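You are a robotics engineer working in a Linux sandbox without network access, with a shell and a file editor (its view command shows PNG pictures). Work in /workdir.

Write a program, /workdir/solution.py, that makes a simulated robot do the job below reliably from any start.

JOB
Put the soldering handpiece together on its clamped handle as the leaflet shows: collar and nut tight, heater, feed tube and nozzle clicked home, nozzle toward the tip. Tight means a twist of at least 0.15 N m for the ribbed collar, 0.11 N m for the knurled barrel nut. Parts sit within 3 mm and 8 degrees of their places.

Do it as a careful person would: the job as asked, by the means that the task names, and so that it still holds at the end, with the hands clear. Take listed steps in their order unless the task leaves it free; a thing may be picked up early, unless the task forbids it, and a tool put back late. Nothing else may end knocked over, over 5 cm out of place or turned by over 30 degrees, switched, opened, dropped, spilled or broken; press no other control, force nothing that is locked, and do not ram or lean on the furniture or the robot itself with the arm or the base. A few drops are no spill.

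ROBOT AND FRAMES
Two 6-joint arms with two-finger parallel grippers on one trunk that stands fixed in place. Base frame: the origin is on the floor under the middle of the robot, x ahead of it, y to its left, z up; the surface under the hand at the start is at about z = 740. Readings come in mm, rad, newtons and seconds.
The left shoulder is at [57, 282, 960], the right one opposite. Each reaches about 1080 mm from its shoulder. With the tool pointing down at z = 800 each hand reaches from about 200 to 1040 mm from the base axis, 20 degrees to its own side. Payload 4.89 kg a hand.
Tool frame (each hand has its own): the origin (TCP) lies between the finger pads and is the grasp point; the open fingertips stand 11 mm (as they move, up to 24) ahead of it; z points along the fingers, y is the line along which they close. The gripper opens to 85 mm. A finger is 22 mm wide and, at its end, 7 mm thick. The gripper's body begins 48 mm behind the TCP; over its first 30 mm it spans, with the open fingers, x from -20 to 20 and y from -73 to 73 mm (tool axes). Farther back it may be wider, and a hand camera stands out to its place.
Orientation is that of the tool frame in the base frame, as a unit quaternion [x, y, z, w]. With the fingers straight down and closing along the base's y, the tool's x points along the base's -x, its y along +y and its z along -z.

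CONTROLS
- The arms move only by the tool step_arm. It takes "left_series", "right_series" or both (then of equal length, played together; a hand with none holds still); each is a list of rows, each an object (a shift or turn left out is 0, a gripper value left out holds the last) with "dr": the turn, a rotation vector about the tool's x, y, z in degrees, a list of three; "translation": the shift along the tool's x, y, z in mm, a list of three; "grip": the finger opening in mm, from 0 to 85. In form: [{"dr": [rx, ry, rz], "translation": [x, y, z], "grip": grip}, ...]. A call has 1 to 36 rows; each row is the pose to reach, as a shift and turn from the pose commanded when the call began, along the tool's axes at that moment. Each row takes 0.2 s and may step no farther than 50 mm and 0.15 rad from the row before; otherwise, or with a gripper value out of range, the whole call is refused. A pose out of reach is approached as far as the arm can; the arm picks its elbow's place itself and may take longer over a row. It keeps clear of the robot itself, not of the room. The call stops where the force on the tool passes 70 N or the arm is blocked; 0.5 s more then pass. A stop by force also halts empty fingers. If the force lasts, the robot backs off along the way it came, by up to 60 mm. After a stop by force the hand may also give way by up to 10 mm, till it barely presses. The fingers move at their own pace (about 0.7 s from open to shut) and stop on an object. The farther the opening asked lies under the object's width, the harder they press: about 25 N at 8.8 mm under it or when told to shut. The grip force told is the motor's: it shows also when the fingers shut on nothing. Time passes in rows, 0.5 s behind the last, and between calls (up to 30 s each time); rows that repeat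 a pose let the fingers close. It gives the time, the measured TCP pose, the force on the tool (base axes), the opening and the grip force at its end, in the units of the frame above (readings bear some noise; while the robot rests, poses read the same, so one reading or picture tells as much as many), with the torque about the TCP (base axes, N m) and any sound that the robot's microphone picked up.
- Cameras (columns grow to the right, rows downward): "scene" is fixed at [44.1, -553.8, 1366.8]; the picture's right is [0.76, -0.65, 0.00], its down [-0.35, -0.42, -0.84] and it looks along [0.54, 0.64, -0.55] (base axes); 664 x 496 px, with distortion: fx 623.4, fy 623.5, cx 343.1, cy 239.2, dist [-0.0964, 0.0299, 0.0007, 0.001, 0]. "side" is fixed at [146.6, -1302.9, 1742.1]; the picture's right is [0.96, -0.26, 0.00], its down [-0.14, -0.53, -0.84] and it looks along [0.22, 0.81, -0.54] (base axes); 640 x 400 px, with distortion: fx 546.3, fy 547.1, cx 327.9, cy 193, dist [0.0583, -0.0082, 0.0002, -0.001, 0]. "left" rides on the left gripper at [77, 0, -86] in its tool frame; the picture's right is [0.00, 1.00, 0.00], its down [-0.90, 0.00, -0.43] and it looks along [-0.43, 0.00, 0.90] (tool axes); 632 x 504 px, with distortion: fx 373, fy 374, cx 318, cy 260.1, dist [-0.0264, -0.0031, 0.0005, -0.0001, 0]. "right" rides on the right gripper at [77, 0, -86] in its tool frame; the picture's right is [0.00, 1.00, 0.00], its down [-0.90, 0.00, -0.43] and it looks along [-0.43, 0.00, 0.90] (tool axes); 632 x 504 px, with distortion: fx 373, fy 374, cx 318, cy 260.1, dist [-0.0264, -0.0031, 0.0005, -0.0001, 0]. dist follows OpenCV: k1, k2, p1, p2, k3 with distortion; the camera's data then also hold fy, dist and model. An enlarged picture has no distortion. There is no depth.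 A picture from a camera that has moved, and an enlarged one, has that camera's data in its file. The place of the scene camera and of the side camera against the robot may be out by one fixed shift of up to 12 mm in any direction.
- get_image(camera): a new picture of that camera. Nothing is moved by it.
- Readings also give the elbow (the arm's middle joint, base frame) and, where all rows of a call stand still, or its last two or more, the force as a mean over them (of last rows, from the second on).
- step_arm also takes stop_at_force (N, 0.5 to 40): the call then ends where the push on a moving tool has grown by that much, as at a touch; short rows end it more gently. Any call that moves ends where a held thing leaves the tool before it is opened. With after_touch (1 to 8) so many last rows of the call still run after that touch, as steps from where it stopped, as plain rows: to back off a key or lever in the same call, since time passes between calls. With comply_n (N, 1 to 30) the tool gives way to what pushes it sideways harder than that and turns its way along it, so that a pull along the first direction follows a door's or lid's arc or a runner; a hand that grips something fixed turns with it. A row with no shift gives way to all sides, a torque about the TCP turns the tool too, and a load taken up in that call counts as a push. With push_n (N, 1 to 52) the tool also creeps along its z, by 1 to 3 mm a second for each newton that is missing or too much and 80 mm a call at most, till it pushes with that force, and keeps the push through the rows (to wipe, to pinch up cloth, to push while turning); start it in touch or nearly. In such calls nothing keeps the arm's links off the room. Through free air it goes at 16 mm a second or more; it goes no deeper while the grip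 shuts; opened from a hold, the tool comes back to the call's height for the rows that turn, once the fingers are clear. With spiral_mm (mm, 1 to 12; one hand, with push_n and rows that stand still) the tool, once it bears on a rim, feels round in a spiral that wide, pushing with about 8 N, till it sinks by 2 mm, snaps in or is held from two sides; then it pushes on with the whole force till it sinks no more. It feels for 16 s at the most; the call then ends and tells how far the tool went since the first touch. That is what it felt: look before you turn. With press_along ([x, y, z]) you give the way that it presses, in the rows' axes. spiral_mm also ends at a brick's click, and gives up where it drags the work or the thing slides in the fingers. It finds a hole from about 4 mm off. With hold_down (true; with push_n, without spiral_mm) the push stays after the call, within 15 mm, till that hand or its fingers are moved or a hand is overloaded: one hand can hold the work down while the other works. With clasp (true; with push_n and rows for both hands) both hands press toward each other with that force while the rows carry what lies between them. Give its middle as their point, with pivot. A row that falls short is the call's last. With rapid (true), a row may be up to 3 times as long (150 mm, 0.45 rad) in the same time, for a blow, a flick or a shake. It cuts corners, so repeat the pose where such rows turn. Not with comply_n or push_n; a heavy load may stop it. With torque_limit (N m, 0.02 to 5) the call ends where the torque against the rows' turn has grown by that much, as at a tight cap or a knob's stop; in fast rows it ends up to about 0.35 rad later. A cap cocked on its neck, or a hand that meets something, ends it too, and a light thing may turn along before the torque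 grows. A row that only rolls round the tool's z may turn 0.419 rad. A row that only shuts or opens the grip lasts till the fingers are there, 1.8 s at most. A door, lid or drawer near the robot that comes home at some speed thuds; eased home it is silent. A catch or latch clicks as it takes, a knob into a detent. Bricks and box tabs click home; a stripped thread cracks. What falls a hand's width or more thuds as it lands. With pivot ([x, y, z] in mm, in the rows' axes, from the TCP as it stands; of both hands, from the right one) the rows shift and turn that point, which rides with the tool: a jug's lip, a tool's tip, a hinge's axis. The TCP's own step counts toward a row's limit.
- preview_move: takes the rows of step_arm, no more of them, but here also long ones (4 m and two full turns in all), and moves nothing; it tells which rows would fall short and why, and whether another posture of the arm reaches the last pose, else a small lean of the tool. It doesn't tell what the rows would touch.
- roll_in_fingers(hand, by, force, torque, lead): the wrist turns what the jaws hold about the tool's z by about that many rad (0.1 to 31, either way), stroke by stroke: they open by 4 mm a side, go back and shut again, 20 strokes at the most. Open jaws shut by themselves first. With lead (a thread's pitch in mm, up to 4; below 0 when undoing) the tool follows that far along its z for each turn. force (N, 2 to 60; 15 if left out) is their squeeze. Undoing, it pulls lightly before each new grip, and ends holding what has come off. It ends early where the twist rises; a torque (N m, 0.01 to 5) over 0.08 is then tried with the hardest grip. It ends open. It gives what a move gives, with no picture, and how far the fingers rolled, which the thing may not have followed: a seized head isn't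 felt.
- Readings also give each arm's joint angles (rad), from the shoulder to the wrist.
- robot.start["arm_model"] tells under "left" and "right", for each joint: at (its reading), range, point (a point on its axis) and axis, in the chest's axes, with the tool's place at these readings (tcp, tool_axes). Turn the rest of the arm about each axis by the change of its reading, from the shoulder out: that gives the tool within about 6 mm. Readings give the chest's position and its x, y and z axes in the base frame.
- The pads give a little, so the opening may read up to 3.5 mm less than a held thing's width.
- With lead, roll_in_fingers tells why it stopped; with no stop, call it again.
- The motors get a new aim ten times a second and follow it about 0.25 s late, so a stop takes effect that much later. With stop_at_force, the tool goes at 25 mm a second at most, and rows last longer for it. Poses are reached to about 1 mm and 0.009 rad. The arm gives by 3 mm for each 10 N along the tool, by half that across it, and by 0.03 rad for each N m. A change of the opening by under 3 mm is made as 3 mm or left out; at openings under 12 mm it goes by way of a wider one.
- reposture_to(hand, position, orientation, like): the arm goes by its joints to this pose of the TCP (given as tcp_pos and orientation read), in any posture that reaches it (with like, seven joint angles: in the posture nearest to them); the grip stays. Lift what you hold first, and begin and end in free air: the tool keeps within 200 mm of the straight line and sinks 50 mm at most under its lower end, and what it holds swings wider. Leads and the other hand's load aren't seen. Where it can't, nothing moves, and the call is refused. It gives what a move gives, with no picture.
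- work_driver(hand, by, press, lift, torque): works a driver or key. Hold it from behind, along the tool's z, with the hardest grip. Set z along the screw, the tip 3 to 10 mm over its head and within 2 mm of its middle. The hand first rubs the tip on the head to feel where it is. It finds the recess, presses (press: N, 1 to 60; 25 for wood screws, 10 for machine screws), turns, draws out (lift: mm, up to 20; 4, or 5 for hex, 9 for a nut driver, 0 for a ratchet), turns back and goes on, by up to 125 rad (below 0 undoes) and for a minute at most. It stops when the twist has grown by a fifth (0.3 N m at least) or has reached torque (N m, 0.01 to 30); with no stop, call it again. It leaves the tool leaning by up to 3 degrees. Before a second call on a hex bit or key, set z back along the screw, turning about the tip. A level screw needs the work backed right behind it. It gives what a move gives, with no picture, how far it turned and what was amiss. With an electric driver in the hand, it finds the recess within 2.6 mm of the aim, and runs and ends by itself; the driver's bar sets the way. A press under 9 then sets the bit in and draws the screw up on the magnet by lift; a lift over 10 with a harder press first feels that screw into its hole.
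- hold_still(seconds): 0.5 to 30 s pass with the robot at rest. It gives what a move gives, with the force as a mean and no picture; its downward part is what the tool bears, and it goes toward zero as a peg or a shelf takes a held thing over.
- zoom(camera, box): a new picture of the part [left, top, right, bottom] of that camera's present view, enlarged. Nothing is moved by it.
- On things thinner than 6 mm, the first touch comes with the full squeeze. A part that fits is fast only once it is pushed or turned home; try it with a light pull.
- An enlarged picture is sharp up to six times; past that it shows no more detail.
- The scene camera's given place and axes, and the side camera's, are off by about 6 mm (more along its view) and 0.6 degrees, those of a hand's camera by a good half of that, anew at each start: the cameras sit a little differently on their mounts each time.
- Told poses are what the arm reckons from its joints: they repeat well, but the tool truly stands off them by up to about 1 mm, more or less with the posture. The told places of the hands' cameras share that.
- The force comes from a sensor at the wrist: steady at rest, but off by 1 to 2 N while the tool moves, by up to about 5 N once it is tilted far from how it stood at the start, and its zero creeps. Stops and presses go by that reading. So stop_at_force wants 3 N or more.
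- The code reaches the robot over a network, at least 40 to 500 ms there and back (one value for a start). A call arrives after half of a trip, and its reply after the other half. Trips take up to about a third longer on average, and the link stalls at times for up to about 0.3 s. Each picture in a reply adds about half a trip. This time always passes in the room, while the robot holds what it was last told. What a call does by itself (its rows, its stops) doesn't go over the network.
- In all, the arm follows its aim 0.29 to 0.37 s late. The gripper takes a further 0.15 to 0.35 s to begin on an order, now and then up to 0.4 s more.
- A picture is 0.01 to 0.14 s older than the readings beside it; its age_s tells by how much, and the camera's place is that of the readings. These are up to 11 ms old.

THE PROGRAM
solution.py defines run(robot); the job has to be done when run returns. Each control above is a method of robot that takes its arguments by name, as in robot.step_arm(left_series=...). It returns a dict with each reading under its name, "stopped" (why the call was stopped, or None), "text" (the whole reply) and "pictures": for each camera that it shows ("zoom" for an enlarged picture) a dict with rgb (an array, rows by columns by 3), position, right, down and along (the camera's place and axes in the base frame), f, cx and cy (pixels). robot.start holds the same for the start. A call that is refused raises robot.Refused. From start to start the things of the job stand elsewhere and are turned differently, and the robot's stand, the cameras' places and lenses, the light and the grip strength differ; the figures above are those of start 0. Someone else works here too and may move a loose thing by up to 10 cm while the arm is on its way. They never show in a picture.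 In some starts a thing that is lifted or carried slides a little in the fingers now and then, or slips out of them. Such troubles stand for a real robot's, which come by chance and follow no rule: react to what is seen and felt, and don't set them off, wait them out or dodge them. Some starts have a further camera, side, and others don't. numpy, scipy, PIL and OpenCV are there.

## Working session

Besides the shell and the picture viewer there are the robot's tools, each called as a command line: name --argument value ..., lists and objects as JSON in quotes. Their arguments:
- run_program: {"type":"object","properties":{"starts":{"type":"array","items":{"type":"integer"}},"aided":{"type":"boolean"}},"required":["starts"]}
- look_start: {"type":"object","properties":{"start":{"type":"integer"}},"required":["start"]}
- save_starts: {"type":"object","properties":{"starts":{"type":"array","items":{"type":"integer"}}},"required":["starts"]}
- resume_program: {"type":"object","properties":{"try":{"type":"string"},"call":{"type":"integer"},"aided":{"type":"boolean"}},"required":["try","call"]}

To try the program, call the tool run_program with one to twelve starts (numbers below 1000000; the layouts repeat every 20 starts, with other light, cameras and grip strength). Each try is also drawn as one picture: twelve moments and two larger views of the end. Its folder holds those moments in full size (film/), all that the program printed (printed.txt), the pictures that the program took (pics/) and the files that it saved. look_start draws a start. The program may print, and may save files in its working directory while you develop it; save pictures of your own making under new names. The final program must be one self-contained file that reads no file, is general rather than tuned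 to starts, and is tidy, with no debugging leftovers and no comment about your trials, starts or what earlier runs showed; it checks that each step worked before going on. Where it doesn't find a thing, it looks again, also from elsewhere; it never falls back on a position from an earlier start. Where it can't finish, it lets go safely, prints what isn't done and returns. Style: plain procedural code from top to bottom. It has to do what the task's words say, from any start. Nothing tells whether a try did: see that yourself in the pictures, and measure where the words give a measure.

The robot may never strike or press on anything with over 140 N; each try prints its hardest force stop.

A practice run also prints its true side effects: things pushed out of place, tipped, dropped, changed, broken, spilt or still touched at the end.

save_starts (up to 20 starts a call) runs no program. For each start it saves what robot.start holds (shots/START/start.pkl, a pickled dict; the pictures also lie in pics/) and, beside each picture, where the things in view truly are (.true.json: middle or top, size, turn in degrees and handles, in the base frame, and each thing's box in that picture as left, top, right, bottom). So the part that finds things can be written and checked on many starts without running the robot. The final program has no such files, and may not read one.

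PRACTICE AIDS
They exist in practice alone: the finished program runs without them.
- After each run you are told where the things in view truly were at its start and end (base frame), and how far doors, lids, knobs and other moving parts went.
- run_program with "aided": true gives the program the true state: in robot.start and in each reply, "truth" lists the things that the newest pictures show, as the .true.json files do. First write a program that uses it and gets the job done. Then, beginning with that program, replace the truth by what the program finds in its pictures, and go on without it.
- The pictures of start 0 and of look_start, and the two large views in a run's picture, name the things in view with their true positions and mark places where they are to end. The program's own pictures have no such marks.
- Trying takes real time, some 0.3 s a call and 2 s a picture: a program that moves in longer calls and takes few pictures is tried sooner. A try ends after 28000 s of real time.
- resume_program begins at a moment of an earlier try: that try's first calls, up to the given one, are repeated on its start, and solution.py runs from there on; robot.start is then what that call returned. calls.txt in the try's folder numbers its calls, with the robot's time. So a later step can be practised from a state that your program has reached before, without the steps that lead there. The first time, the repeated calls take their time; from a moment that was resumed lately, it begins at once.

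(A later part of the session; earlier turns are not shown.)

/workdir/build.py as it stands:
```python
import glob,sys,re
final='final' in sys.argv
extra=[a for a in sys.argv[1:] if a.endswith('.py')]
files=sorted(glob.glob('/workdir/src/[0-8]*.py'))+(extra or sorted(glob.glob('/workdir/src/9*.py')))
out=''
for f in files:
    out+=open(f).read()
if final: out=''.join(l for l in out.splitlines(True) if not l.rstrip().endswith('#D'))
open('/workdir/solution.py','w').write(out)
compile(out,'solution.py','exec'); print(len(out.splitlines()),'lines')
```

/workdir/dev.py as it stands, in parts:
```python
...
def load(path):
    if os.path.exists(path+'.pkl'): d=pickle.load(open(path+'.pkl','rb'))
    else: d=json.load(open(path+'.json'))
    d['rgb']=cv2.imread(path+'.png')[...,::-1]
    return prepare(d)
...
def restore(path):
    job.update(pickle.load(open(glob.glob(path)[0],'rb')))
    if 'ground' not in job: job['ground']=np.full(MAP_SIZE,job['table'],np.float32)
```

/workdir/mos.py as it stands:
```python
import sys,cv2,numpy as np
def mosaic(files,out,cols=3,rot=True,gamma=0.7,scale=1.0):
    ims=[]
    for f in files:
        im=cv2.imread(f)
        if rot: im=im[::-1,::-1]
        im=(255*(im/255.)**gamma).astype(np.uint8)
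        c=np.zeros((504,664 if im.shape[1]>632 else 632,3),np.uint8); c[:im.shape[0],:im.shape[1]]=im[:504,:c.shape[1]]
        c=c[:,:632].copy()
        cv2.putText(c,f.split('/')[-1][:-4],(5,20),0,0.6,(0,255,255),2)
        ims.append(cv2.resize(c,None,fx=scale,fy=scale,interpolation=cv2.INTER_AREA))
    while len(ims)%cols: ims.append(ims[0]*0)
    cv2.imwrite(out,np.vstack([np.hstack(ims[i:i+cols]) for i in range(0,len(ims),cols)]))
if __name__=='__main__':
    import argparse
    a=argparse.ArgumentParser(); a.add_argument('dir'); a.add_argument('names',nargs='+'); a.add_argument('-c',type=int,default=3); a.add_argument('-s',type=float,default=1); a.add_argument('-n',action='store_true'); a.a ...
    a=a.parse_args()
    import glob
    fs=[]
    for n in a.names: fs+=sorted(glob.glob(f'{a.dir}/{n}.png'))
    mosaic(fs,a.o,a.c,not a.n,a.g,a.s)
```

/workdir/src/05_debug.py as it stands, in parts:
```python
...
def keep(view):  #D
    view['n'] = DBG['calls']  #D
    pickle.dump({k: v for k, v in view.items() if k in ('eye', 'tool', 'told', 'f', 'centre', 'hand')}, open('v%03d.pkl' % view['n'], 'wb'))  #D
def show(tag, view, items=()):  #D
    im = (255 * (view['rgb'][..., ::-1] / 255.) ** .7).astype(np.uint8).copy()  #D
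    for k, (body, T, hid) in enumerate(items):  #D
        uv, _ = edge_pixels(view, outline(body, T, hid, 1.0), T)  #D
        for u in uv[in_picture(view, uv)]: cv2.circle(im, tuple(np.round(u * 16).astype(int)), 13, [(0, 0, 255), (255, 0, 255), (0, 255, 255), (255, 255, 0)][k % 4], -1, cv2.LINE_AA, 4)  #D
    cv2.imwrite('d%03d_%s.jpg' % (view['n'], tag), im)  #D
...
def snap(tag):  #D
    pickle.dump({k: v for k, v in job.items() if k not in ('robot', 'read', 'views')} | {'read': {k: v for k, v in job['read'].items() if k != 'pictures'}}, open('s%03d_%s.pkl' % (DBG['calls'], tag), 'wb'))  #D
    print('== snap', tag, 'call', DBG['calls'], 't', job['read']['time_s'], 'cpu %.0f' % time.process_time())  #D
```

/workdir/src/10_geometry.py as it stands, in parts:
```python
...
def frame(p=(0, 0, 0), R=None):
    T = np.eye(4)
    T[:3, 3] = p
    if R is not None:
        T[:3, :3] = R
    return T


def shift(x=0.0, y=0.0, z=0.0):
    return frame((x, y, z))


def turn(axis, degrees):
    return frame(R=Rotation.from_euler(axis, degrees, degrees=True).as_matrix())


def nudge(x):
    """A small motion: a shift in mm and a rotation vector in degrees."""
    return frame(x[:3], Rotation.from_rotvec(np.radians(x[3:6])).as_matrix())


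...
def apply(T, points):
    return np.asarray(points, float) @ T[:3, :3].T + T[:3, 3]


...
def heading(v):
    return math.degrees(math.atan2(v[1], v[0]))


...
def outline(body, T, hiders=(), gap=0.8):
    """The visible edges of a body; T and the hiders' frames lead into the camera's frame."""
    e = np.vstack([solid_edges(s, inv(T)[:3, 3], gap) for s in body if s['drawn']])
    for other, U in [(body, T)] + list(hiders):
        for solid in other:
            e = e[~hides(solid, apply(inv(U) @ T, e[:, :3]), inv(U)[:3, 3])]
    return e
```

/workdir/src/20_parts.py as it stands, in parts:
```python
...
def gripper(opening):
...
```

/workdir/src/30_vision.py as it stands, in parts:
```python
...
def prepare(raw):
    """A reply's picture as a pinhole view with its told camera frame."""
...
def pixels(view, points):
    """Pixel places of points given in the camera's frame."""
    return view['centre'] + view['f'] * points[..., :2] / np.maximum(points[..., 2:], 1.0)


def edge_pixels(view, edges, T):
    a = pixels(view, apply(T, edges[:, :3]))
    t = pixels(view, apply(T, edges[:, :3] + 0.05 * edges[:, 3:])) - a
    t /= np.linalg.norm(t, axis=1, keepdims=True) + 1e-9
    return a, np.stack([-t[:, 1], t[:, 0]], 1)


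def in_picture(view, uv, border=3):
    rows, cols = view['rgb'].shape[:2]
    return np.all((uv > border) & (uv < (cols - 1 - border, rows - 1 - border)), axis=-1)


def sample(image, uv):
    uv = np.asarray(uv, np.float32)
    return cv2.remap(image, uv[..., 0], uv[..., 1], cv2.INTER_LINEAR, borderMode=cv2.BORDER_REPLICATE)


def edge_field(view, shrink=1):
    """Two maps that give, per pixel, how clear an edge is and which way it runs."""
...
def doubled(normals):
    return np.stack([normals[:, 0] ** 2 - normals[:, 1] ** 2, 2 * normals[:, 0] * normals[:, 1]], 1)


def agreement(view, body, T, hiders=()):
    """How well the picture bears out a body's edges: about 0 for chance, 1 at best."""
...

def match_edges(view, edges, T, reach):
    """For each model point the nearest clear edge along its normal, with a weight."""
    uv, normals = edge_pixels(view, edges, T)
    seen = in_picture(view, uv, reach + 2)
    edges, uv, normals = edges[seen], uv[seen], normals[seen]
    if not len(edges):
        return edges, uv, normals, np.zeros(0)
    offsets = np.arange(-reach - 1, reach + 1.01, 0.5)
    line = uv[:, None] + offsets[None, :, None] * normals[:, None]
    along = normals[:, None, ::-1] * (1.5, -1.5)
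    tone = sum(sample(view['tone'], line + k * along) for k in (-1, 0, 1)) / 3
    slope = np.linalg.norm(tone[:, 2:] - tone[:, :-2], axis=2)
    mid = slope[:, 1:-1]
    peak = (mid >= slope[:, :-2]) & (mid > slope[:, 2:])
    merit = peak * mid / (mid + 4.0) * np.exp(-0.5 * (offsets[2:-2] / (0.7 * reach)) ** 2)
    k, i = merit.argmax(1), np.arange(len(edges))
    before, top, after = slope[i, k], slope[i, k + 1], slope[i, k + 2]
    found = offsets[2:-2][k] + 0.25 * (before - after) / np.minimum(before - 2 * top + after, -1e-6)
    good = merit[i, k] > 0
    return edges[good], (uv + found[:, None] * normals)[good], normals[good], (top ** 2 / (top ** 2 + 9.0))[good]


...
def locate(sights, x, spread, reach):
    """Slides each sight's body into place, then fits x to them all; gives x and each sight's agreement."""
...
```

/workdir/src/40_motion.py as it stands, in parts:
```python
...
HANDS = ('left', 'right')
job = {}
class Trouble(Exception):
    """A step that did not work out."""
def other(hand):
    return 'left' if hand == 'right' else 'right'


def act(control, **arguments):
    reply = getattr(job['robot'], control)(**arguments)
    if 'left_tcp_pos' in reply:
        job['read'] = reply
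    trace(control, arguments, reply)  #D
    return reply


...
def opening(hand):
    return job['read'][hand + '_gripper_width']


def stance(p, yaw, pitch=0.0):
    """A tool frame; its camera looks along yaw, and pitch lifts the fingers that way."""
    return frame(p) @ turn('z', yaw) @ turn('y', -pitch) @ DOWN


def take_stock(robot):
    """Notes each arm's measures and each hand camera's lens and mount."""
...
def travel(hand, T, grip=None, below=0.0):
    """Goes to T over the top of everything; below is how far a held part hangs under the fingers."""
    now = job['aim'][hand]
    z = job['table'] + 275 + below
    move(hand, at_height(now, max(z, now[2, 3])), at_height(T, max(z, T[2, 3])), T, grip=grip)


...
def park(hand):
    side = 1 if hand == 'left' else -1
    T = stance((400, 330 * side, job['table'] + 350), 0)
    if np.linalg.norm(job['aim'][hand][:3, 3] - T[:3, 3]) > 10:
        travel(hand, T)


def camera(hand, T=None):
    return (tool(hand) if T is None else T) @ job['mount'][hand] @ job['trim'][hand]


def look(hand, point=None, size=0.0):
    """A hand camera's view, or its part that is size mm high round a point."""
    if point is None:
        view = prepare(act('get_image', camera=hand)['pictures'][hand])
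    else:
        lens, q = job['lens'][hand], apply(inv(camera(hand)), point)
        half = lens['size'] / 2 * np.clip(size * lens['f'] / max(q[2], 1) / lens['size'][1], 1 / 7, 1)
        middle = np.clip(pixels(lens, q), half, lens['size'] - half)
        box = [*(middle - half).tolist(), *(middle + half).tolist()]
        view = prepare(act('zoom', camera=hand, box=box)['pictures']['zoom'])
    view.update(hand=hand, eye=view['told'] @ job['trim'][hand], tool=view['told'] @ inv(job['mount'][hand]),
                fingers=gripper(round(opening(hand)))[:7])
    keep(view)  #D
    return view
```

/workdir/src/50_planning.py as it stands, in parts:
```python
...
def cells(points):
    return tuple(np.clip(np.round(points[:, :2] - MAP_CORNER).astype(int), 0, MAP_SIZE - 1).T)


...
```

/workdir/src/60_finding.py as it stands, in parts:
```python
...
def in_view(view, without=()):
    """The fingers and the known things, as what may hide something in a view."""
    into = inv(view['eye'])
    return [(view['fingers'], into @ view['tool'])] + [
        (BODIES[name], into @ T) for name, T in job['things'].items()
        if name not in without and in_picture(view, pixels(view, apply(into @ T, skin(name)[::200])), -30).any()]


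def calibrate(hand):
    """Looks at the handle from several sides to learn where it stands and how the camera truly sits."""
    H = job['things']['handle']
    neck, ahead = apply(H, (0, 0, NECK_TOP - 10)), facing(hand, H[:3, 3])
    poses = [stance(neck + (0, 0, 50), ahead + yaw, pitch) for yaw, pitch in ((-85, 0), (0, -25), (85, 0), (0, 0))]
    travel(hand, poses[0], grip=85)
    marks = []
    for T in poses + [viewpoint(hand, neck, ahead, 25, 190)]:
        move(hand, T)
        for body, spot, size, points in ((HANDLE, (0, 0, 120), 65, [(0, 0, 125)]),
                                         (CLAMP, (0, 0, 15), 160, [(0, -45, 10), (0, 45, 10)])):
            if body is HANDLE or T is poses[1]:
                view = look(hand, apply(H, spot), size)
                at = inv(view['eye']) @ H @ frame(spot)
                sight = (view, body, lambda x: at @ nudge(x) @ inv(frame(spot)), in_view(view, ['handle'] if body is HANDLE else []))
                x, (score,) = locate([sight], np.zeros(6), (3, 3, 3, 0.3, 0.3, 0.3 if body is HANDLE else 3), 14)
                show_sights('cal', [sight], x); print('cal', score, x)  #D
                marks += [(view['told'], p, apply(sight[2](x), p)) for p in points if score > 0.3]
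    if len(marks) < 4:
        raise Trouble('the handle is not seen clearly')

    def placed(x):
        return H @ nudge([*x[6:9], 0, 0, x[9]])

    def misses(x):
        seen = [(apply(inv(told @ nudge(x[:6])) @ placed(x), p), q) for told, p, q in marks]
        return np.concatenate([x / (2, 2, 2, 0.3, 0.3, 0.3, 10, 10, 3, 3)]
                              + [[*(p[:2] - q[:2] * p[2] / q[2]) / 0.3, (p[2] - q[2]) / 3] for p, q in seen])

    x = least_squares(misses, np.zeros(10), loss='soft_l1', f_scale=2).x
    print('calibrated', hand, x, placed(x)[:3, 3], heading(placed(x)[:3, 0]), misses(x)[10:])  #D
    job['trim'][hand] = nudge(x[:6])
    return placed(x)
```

```bash
cd /workdir && python3 - <<'E'
import re
s=open('src/40_motion.py').read()
old=s[s.index('def look(hand'):]
new='''def mounted(view, hand):
    """Adds to a hand camera's view where the camera and the fingers stand."""
    view.update(hand=hand, eye=view['told'] @ job['trim'][hand], tool=view['told'] @ inv(job['mount'][hand]),
                fingers=gripper(round(opening(hand)))[:7])
    keep(view)  #D
    return view


def look(hand, point=None, size=0.0):
    """A hand camera's view, or its part that is size mm high round a point."""
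    if point is None:
        return mounted(prepare(act('get_image', camera=hand)['pictures'][hand]), hand)
    lens, q = job['lens'][hand], apply(inv(camera(hand)), point)
    half = lens['size'] / 2 * np.clip(size * lens['f'] / max(q[2], 1) / lens['size'][1], 1 / 7, 1)
    middle = np.clip(pixels(lens, q), half, lens['size'] - half)
    box = [*(middle - half).tolist(), *(middle + half).tolist()]
    return mounted(prepare(act('zoom', camera=hand, box=box)['pictures']['zoom']), hand)


def panorama(hand, n=3):
    """A hand camera's whole view, pieced together from enlarged pictures."""
    lens = job['lens'][hand]
    f, centre, size = n * lens['f'], n * lens['centre'], n * lens['size']
    canvas = np.zeros((size[1], size[0], 3), np.uint8)
    for corner in itertools.product(np.linspace(0, 1 - 1.04 / n, n), repeat=2):
        box = [*(lens['size'] * corner).tolist(), *(lens['size'] * np.add(corner, 1.04 / n) - 0.01).tolist()]
        piece = act('zoom', camera=hand, box=box)['pictures']['zoom']
        scale = f / piece['f']
        warp = np.array([[scale, 0, centre[0] - scale * piece['cx']], [0, scale, centre[1] - scale * piece['cy']]])
        cv2.warpAffine(np.ascontiguousarray(piece['rgb'], dtype=np.uint8), warp, tuple(size.tolist()), canvas,
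                       cv2.INTER_LINEAR, cv2.BORDER_TRANSPARENT)
    return mounted(prepare(dict(piece, rgb=canvas, f=f, cx=centre[0], cy=centre[1])), hand)
'''
open('src/40_motion.py','w').write(s.replace(old,new))

s=open('src/30_vision.py').read()
old="def match_edges("
new='''def sweep(view, body, T, spots, shrink):
    """The agreement of a body's edges with the picture for each of many nearby shifts of its frame T."""
    into, centre = inv(view['eye']), spots.mean(0)
    at = into @ frame(centre) @ T
    edges = outline(body, at, gap=1.5)
    q = apply(at, edges[:, :3]).astype(np.float32) + ((spots - centre) @ into[:3, :3].T).astype(np.float32)[:, None]
    uv = q[..., :2] * (view['f'] / shrink / q[..., 2:]) + ((view['centre'] + 0.5) / shrink - 0.5).astype(np.float32)
    stencil = doubled(edge_pixels(view, edges, at)[1]).astype(np.float32).ravel()
    return sample(edge_field(view, shrink), uv).reshape(len(spots), -1) @ stencil / len(edges)


def match_edges('''
open('src/30_vision.py','w').write(s.replace(old,new))

s=open('src/60_finding.py').read()
old="def calibrate(hand):"
new='''def colours(rgb):
    """Per pixel how green it is against red and against blue, and how bright, all as logarithms."""
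    level = np.log(rgb.astype(np.float32) + 4)
    return np.dstack([level[..., 1] - level[..., 0], 1.5 * (level[..., 1] - level[..., 2]), level.mean(2)])


def lay_flat(view):
    """The view laid on the map at the table's height, which cells it shows, and the mat's colour in it."""
    into = inv(view['eye'])
    free = np.uint8(view['rgb'].any(2))
    for solid in view['fingers']:
        corners = pixels(view, apply(into @ view['tool'], list(itertools.product(*solid['span'].T))))
        cv2.fillConvexPoly(free, cv2.convexHull(corners.astype(np.int32)), 0)
    q = apply(into, np.dstack([*np.indices(MAP_SIZE) + MAP_CORNER[:, None, None], np.full(MAP_SIZE, job['table'])]))
    uv = pixels(view, q)
    seen = in_picture(view, uv) & (sample(cv2.erode(free, disc(view['f'] / 90)), uv) > 0) & (q[..., 2] > 0)
    soft = cv2.GaussianBlur(view['rgb'], (0, 0), 0.8)
    near = colours(soft[:len(soft) // 2:8, ::8]).reshape(-1, 3)
    return sample(soft, uv), seen, np.median(near[near[:, 0] >= np.median(near[:, 0])], axis=0)


def disc(radius):
    return cv2.getStructuringElement(cv2.MORPH_ELLIPSE, (2 * int(radius) + 1,) * 2)


def grown(mask, radius):
    """A mask grown by the radius, or shrunk where that is below 0."""
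    if radius < 0:
        return ~grown(~mask, -radius)
    return cv2.distanceTransform(np.uint8(~mask), cv2.DIST_L2, 5) <= radius


def patches(mask, least):
    """The connected patches of a mask that have at least that many cells."""
    count, labels, stats, _ = cv2.connectedComponentsWithStats(np.uint8(mask))
    return [labels == k for k in range(1, count) if stats[k, cv2.CC_STAT_AREA] >= least]


def lookouts(centre, ahead, aside, pitch):
    """Puts both hands high over the bench, ahead of a place and to either side of it."""
    for hand, side in zip(HANDS, (1, -1)):
        p = (centre[0] + ahead, centre[1] + side * aside, job['table'] + 340)
        travel(hand, stance(p, 0, pitch), grip=85)


def find_handle():
    """Seeks the blue clamp with the handle on it; gives the handle's frame roughly."""
    for centre in ((450, 30), (560, 0), (360, 0)):
        lookouts(centre, 0, 190, 10)
        views, found = [look(hand) for hand in HANDS], []
        for view in views:
            flat, seen, mat = lay_flat(view)
            tint = colours(flat) - mat
            blue = seen & (tint[..., 1] < -0.5) & (tint[..., 0] > -0.3)
            for patch in patches(grown(blue, 3), 3000):
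                x, y = np.argwhere(patch).mean(0) + MAP_CORNER
                spots = np.array([(x + dx, y + dy, job['table']) for dx in range(-30, 31, 2) for dy in range(-30, 31, 2)])
                for yaw in range(-90, 90, 3):
                    scores = sweep(view, HANDLE + CLAMP, turn('z', yaw), spots, 1)
                    found.append((scores.max(), frame(spots[scores.argmax()]) @ turn('z', yaw)))
        score, H = max(found, key=lambda f: f[0], default=(0, None))
        print('handle', score, sorted([round(f[0], 2) for f in found])[-8:], H is not None and (H[:3, 3], heading(H[:3, 0])))  #D
        if score > 0.2:
            for view in views: show('handle', view, [(HANDLE + CLAMP, inv(view['eye']) @ H, ())])  #D
            return max((H, H @ turn('z', 180)), key=lambda T: switch_seen(views, T))
    raise Trouble('the clamped handle is not to be seen')


def switch_seen(views, H):
    """The share of red at the place of the handle's switch; a middling one if no view faces that place."""
    around = apply(H, list(itertools.product(range(-8, 9, 2), [-13], range(68, 93, 2))))
    shares = [np.mean(colours(sample(view['rgb'], pixels(view, apply(inv(view['eye']), around))[None]))[..., 0] < -0.5)
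              for view in views if apply(inv(H), view['eye'][:3, 3])[1] < -60]
    print('switch', shares)  #D
    return max(shares, default=0.03)


def calibrate(hand):'''
open('src/60_finding.py','w').write(s.replace(old,new))
E
cat > tmp/x4.py <<'E'

def run(robot):
    take_stock(robot)
    job.update(table=740.0, things={})
    for hand in HANDS: park(hand)
    job['things']['handle'] = find_handle()
    Hs = []
    for hand in HANDS:
        park(other(hand))
        Hs.append(calibrate(hand))
        job['things']['handle'] = Hs[-1]
    H = job['things']['handle'] = frame((Hs[0][:3, 3] + Hs[1][:3, 3]) / 2, Hs[1][:3, :3])
    job['table'] = H[2, 3]
    park('right')
    snap('calibrated')
    for k, (ahead, aside, pitch) in enumerate([(-200, 150, 5), (0, 150, 0)]):
        lookouts(H[:2, 3], ahead, aside, pitch)
        for hand in HANDS:
            v = panorama(hand)
            cv2.imwrite('p%d_%s.png' % (k, hand), v['rgb'][..., ::-1])
            pickle.dump({k: x for k, x in v.items() if k not in ('rgb', 'tone')}, open('p%d_%s.pkl' % (k, hand), 'wb'))
E
cat > tmp/f1.py <<'E'
from dev import *
import time
job.update(table=740., things={})
for s in range(20):
    st=pickle.load(open(f'shots/{s}/start.pkl','rb'))
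    class R: start=st
    take_stock(R)
    lookouts=lambda *a: None
    import dev
    dev.lookouts=lambda *a: None
    dev.show=lambda *a: None; dev.keep=lambda *a: None
    dev.look=lambda hand: mounted(prepare(st['pictures'][hand]),hand)
    t=time.time()
    try: H=find_handle(); print('==',s,H[:3,3],heading(H[:3,0]),time.time()-t)
    except Trouble as e: print('==',s,e)
E
./py tmp/f1.py 2>&1 | cut -c1-200
```

```text
handle 0.7232734 [np.float32(0.47), np.float32(0.48), np.float32(0.49), np.float32(0.52), np.float32(0.55), np.float32(0.62), np.float32(0.66), np.float32(0.72)] (array([559.98,  27.69, 740.  ]), 0.0)
switch [np.float64(0.3076923076923077)]
switch [np.float64(0.0)]
== 0 [559.98  27.69 740.  ] 0.0 7.498229742050171
handle 0.78814316 [np.float32(0.58), np.float32(0.61), np.float32(0.63), np.float32(0.63), np.float32(0.68), np.float32(0.71), np.float32(0.72), np.float32(0.79)] (array([608.88,  33.82, 740.  ]), 0.0
switch [np.float64(0.0)]
switch [np.float64(0.0)]
== 1 [608.88  33.82 740.  ] 0.0 6.894752264022827
handle 0.7671317 [np.float32(0.44), np.float32(0.49), np.float32(0.51), np.float32(0.55), np.float32(0.57), np.float32(0.65), np.float32(0.68), np.float32(0.77)] (array([560.75,  26.56, 740.  ]), 0.0)
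switch [np.float64(0.0)]
switch [np.float64(0.0)]
== 2 [560.75  26.56 740.  ] 0.0 6.9867424964904785
handle 0.7044879 [np.float32(0.45), np.float32(0.47), np.float32(0.5), np.float32(0.53), np.float32(0.55), np.float32(0.63), np.float32(0.64), np.float32(0.7)] (array([561.22, 130.4 , 740.  ]), 0.0)
switch [np.float64(0.28205128205128205)]
switch [np.float64(0.0)]
== 3 [561.22 130.4  740.  ] 0.0 10.789626121520996
handle 0.7041533 [np.float32(0.53), np.float32(0.54), np.float32(0.55), np.float32(0.61), np.float32(0.62), np.float32(0.63), np.float32(0.67), np.float32(0.7)] (array([562.78,  25.41, 740.  ]), 0.0)
switch [np.float64(0.5128205128205128)]
switch [np.float64(0.0)]
== 4 [562.78  25.41 740.  ] 0.0 8.37141728401184
handle 0.7505181 [np.float32(0.44), np.float32(0.48), np.float32(0.49), np.float32(0.54), np.float32(0.55), np.float32(0.63), np.float32(0.67), np.float32(0.75)] (array([612.16,  24.74, 740.  ]), 0.0)
switch [np.float64(0.0)]
switch [np.float64(0.0)]
== 5 [612.16  24.74 740.  ] 0.0 10.018094062805176
handle 0.59914976 [np.float32(0.35), np.float32(0.38), np.float32(0.39), np.float32(0.43), np.float32(0.45), np.float32(0.51), np.float32(0.53), np.float32(0.6)] (array([557.3 ,  37.82, 740.  ]), 0.0)
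switch [np.float64(0.2905982905982906)]
switch [np.float64(0.0)]
== 6 [557.3   37.82 740.  ] 0.0 7.627640724182129
handle 0.7279296 [np.float32(0.41), np.float32(0.49), np.float32(0.5), np.float32(0.55), np.float32(0.58), np.float32(0.66), np.float32(0.66), np.float32(0.73)] (array([566.42,  22.62, 740.  ]), 0.0)
switch [np.float64(0.3333333333333333)]
switch [np.float64(0.0)]
== 7 [566.42  22.62 740.  ] 0.0 5.344321012496948
handle 0.7214707 [np.float32(0.57), np.float32(0.57), np.float32(0.59), np.float32(0.61), np.float32(0.66), np.float32(0.68), np.float32(0.69), np.float32(0.72)] (array([609.81, 122.14, 740.  ]), 0.0)
switch [np.float64(0.24786324786324787)]
switch [np.float64(0.0)]
== 8 [609.81 122.14 740.  ] 0.0 7.677102565765381
handle 0.7165666 [np.float32(0.47), np.float32(0.47), np.float32(0.47), np.float32(0.52), np.float32(0.52), np.float32(0.63), np.float32(0.63), np.float32(0.72)] (array([565.98,  30.76, 740.  ]), 0.0)
switch [np.float64(0.0)]
switch [np.float64(0.0)]
== 9 [565.98  30.76 740.  ] 0.0 9.70831847190857
handle 0.69924116 [np.float32(0.5), np.float32(0.5), np.float32(0.53), np.float32(0.53), np.float32(0.55), np.float32(0.6), np.float32(0.61), np.float32(0.7)] (array([661.63, 131.39, 740.  ]), 0.0)
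switch [np.float64(0.1623931623931624)]
switch [np.float64(0.0)]
== 10 [661.63 131.39 740.  ] 0.0 15.05463695526123
handle 0.70300454 [np.float32(0.54), np.float32(0.55), np.float32(0.56), np.float32(0.58), np.float32(0.62), np.float32(0.64), np.float32(0.65), np.float32(0.7)] (array([661.39,  83.29, 740.  ]), 0.0)
switch [np.float64(0.3247863247863248)]
switch [np.float64(0.0)]
== 11 [661.39  83.29 740.  ] 0.0 10.924648761749268
handle 0.64716345 [np.float32(0.36), np.float32(0.37), np.float32(0.4), np.float32(0.43), np.float32(0.43), np.float32(0.53), np.float32(0.57), np.float32(0.65)] (array([561.78,  28.08, 740.  ]), 0.0)
switch [np.float64(0.28205128205128205)]
switch [np.float64(0.0)]
== 12 [561.78  28.08 740.  ] 0.0 10.992058277130127
handle 0.68311465 [np.float32(0.38), np.float32(0.45), np.float32(0.45), np.float32(0.49), np.float32(0.51), np.float32(0.6), np.float32(0.61), np.float32(0.68)] (array([560.35,  32.07, 740.  ]), 0.0)
switch [np.float64(0.3162393162393162)]
switch [np.float64(0.0)]
== 13 [560.35  32.07 740.  ] 0.0 12.315158605575562
handle 0.7292326 [np.float32(0.43), np.float32(0.5), np.float32(0.51), np.float32(0.55), np.float32(0.56), np.float32(0.66), np.float32(0.67), np.float32(0.73)] (array([554.1 ,  24.64, 740.  ]), 0.0)
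switch [np.float64(0.3162393162393162)]
switch [np.float64(0.0)]
== 14 [554.1   24.64 740.  ] 0.0 6.203390836715698
handle 0.7639836 [np.float32(0.55), np.float32(0.56), np.float32(0.58), np.float32(0.58), np.float32(0.64), np.float32(0.64), np.float32(0.69), np.float32(0.76)] (array([564.83,  27.95, 740.  ]), 0.0)
switch [np.float64(0.23931623931623933)]
switch [np.float64(0.0)]
== 15 [564.83  27.95 740.  ] 0.0 15.522587776184082
handle 0.6963446 [np.float32(0.48), np.float32(0.48), np.float32(0.52), np.float32(0.53), np.float32(0.57), np.float32(0.62), np.float32(0.62), np.float32(0.7)] (array([555.5 ,  77.37, 740.  ]), 0.0)
switch [np.float64(0.3418803418803419)]
switch [np.float64(0.0)]
== 16 [555.5   77.37 740.  ] 0.0 9.39712405204773
handle 0.6679997 [np.float32(0.46), np.float32(0.47), np.float32(0.53), np.float32(0.54), np.float32(0.55), np.float32(0.56), np.float32(0.61), np.float32(0.67)] (array([566.05,  36.41, 740.  ]), 0.0)
switch [np.float64(0.3247863247863248)]
switch [np.float64(0.0)]
== 17 [566.05  36.41 740.  ] 0.0 8.869078159332275
handle 0.6622601 [np.float32(0.46), np.float32(0.47), np.float32(0.52), np.float32(0.52), np.float32(0.55), np.float32(0.61), np.float32(0.65), np.float32(0.66)] (array([667.29,  81.77, 740.  ]), 0.0)
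switch [np.float64(0.3076923076923077)]
switch [np.float64(0.0)]
== 18 [667.29  81.77 740.  ] 0.0 8.064719200134277
handle 0.6527885 [np.float32(0.52), np.float32(0.55), np.float32(0.58), np.float32(0.58), np.float32(0.61), np.float32(0.62), np.float32(0.65), np.float32(0.65)] (array([661.49,  32.4 , 740.  ]), 0.0)
switch [np.float64(0.3247863247863248)]
switch [np.float64(0.0)]
== 19 [661.49  32.4  740.  ] 0.0 7.60394287109375
```

```bash
cd /workdir && python3 - <<'E'
import mos
mos.mosaic([f'shots/{s}/pics/000_right.png' for s in (1,2,5,9)],'tmp/m.png',cols=2)
E
```

```text
(no output)
```

View /workdir/tmp/m.png

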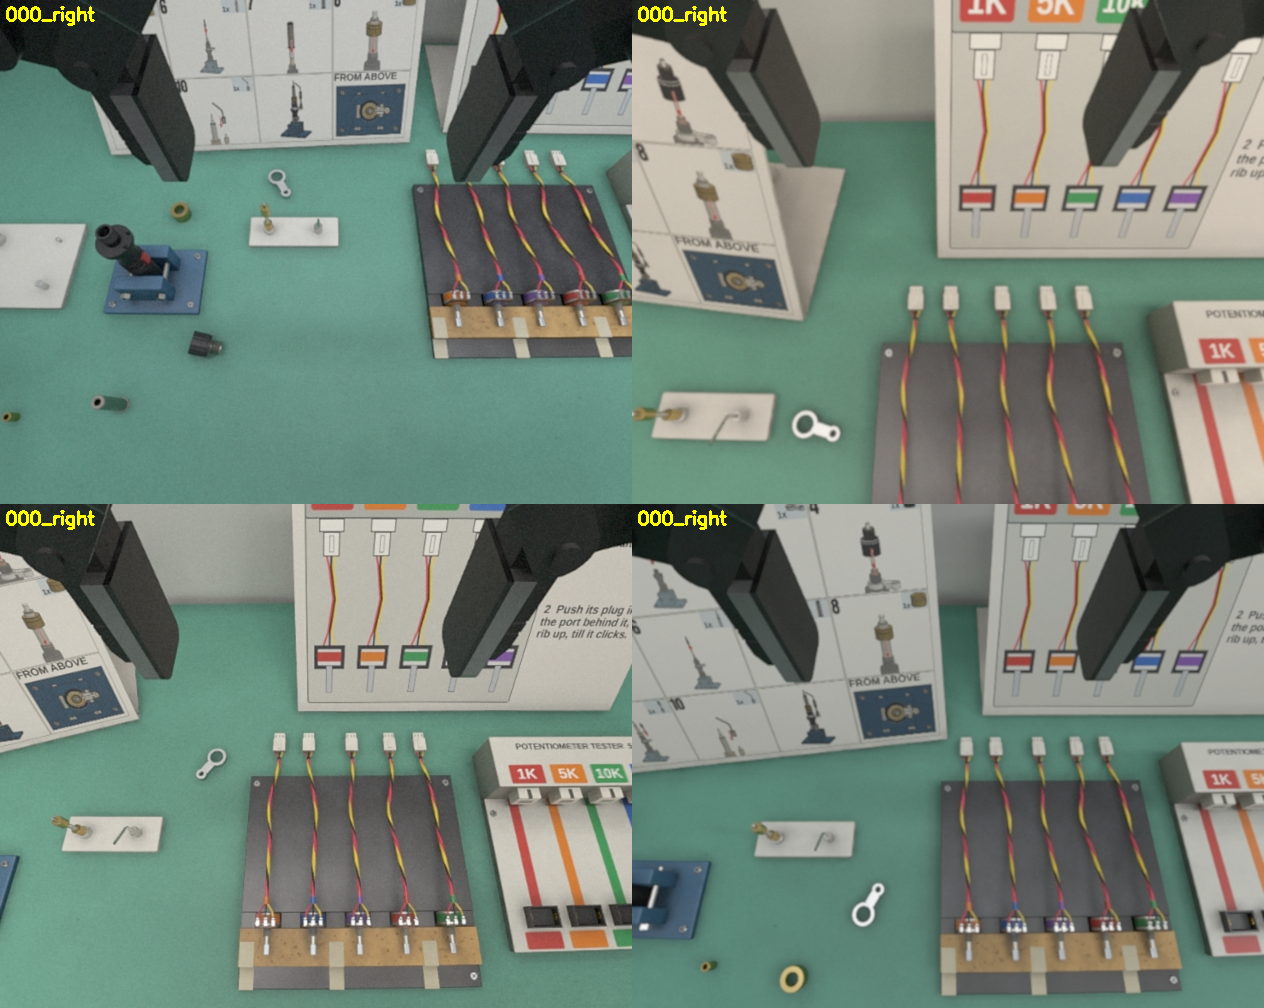

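```bash
cd /workdir && ls runs/013_start13/pics | head -8; cat > tmp/f2.py <<'E'
from dev import *
restore('runs/013_start13/s026*')
H=job['things']['handle']
def loadv(run,n):
    d=glob.glob(f'runs/{run}*')[0]
    v=load(glob.glob(f'{d}/pics/{n:03d}_*.png')[0][:-4]); v.update(pickle.load(open(f'{d}/v{n:03d}.pkl','rb'))); v['fingers']=gripper(85)[:7]; return v
for n in (4,6,9,11,13,17,19,22,24,26):
    v=loadv('013',n); out=[]
    for yaw in (0,180):
        at=inv(v['eye'])@H@turn('z',yaw)@shift(z=120)
        sight=(v,HANDLE,lambda x: at@nudge(x)@shift(z=-120),in_view(v,['handle']))
        x,(s,)=locate([sight],np.zeros(6),(3,3,3,.3,.3,.3),14)
        T=sight[2](x)
        out+=[s,agreement(v,HANDLE[2:],T,[(HANDLE[:1],T)])]
    print(n,np.array(out))
E
./py tmp/f2.py
```

```text
000_left.json
000_left.png
000_right.json
000_right.png
000_scene.json
000_scene.png
000_side.json
000_side.pngTraceback (most recent call last):
  File "/workdir/tmp/f2.py", line 8, in <module>
    v=loadv('013',n); out=[]
  File "/workdir/tmp/f2.py", line 6, in loadv
    v=load(glob.glob(f'{d}/pics/{n:03d}_*.png')[0][:-4]); v.update(pickle.load(open(f'{d}/v{n:03d}.pkl','rb'))); v['fingers']=gripper(85)[:7]; return v
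           ~~~~~~~~~~~~~~~~~~~~~~~~~~~~~~~~~~~~^^^
IndexError: list index out of range
```

```bash
cd /workdir && ls runs/013_start13/pics | tr '\n' ' ' | cut -c1-900; ls runs/013_start13/v*.pkl | wc -l;  ls runs/013_start13/pics/*zoom.png | wc -l
```

```text
000_left.json 000_left.png 000_right.json 000_right.png 000_scene.json 000_scene.png 000_side.json 000_side.png 005_zoom.json 005_zoom.png 007_zoom.json 007_zoom.png 009_zoom.json 009_zoom.png 011_zoom.json 011_zoom.png 014_zoom.json 014_zoom.png 016_zoom.json 016_zoom.png 022_zoom.json 022_zoom.png 024_zoom.json 024_zoom.png 025_zoom.json 025_zoom.png 028_zoom.json 028_zoom.png 030_zoom.json 030_zoom.png 033_zoom.json 033_zoom.png 037_zoom.json 037_zoom.png 046_zoom.json 046_zoom.png 047_zoom.json 047_zoom.png 050_zoom.json 050_zoom.png 051_zoom.json 051_zoom.png 053_zoom.json 053_zoom.png 054_zoom.json 054_zoom.png 056_zoom.json 056_zoom.png 057_zoom.json 057_zoom.png 060_zoom.json 060_zoom.png 061_zoom.json 061_zoom.png 069_zoom.json 069_zoom.png 073_zoom.json 073_zoom.png 082_zoom.json 082_zoom.png 083_zoom.json 083_zoom.png 087_zoom.json 087_zoom.png 088_zoom.json 088_zoom.png 090_z
52
52
```

```bash
cd /workdir && cat >> dev.py <<'E'
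def loadv(run,n):
    "view number n of a run (matched to its picture by the camera data)"
    d=glob.glob(f'/workdir/runs/{run}*')[0] if '/' not in run else run
    m=pickle.load(open(f'{d}/v{n:03d}.pkl','rb'))
    fs=[f for f in sorted(glob.glob(f'{d}/pics/*.json')) if 'true' not in f]
    hit=[f for f in fs for j in [json.load(open(f))] if np.allclose(j['position'],m['told'][:3,3],atol=.02) and abs(j['f']-m['f'])<.02 and np.allclose([j['cx'],j['cy']],m['centre'],atol=.02)]
    v=load(hit[0][:-5]); v['fingers']=gripper(85)[:7]; v.update(m); v['n']=n; return v
E
sed -i '/^def loadv/,+2d' tmp/f2.py; ./py tmp/f2.py
```

```text
4 [0.77 0.15 0.7  0.01]
6 [0.78 0.32 0.72 0.01]
9 [ 0.73  0.19  0.74 -0.02]
11 [0.76 0.1  0.71 0.06]
13 [ 0.68  0.29  0.59 -0.04]
17 [0.73 0.11 0.68 0.1 ]
19 [ 0.78  0.26  0.74 -0.01]
22 [ 0.74  0.22  0.73 -0.1 ]
24 [ 0.72  0.25  0.72 -0.05]
26 [ 0.67  0.33  0.65 -0.04]
```

```bash
cd /workdir && python3 - <<'E'
s=open('src/60_finding.py').read()
a=s.index('def switch_seen'); b=s.index('def calibrate')
s=s[:a]+s[b:]
s=s.replace("            return max((H, H @ turn('z', 180)), key=lambda T: switch_seen(views, T))\n","            return H\n")
s=s.replace("for dx in range(-30, 31, 2) for dy in range(-30, 31, 2)])\n                for yaw in range(-90, 90, 3):","for dx in range(-28, 29, 2) for dy in range(-28, 29, 2)])\n                for yaw in range(-90, 90, 5):")
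s=s.replace("        if score > 0.2:\n","        if score > 0.35:\n")
s=s.replace("    marks = []\n","    marks, lugs = [], np.zeros(2)\n")
s=s.replace("""for p in points if score > 0.3]
""","""for p in points if score > 0.3]
                for k in (0, 1) if body is HANDLE else ():
                    lugs[k] += agreement(view, HANDLE[2:], sight[2](x) @ turn('z', 180 * k), [(HANDLE, sight[2](x))])
""")
s=s.replace("    return placed(x)\n","    print('lugs', lugs)  #D\n    return placed(x) @ turn('z', 180 * lugs.argmax())\n")
s=s.replace("[(HANDLE, sight[2](x))])","[(HANDLE[:1], sight[2](x))])")
open('src/60_finding.py','w').write(s)
E
python3 build.py tmp/x4.py
```

```text
1071 lines
```

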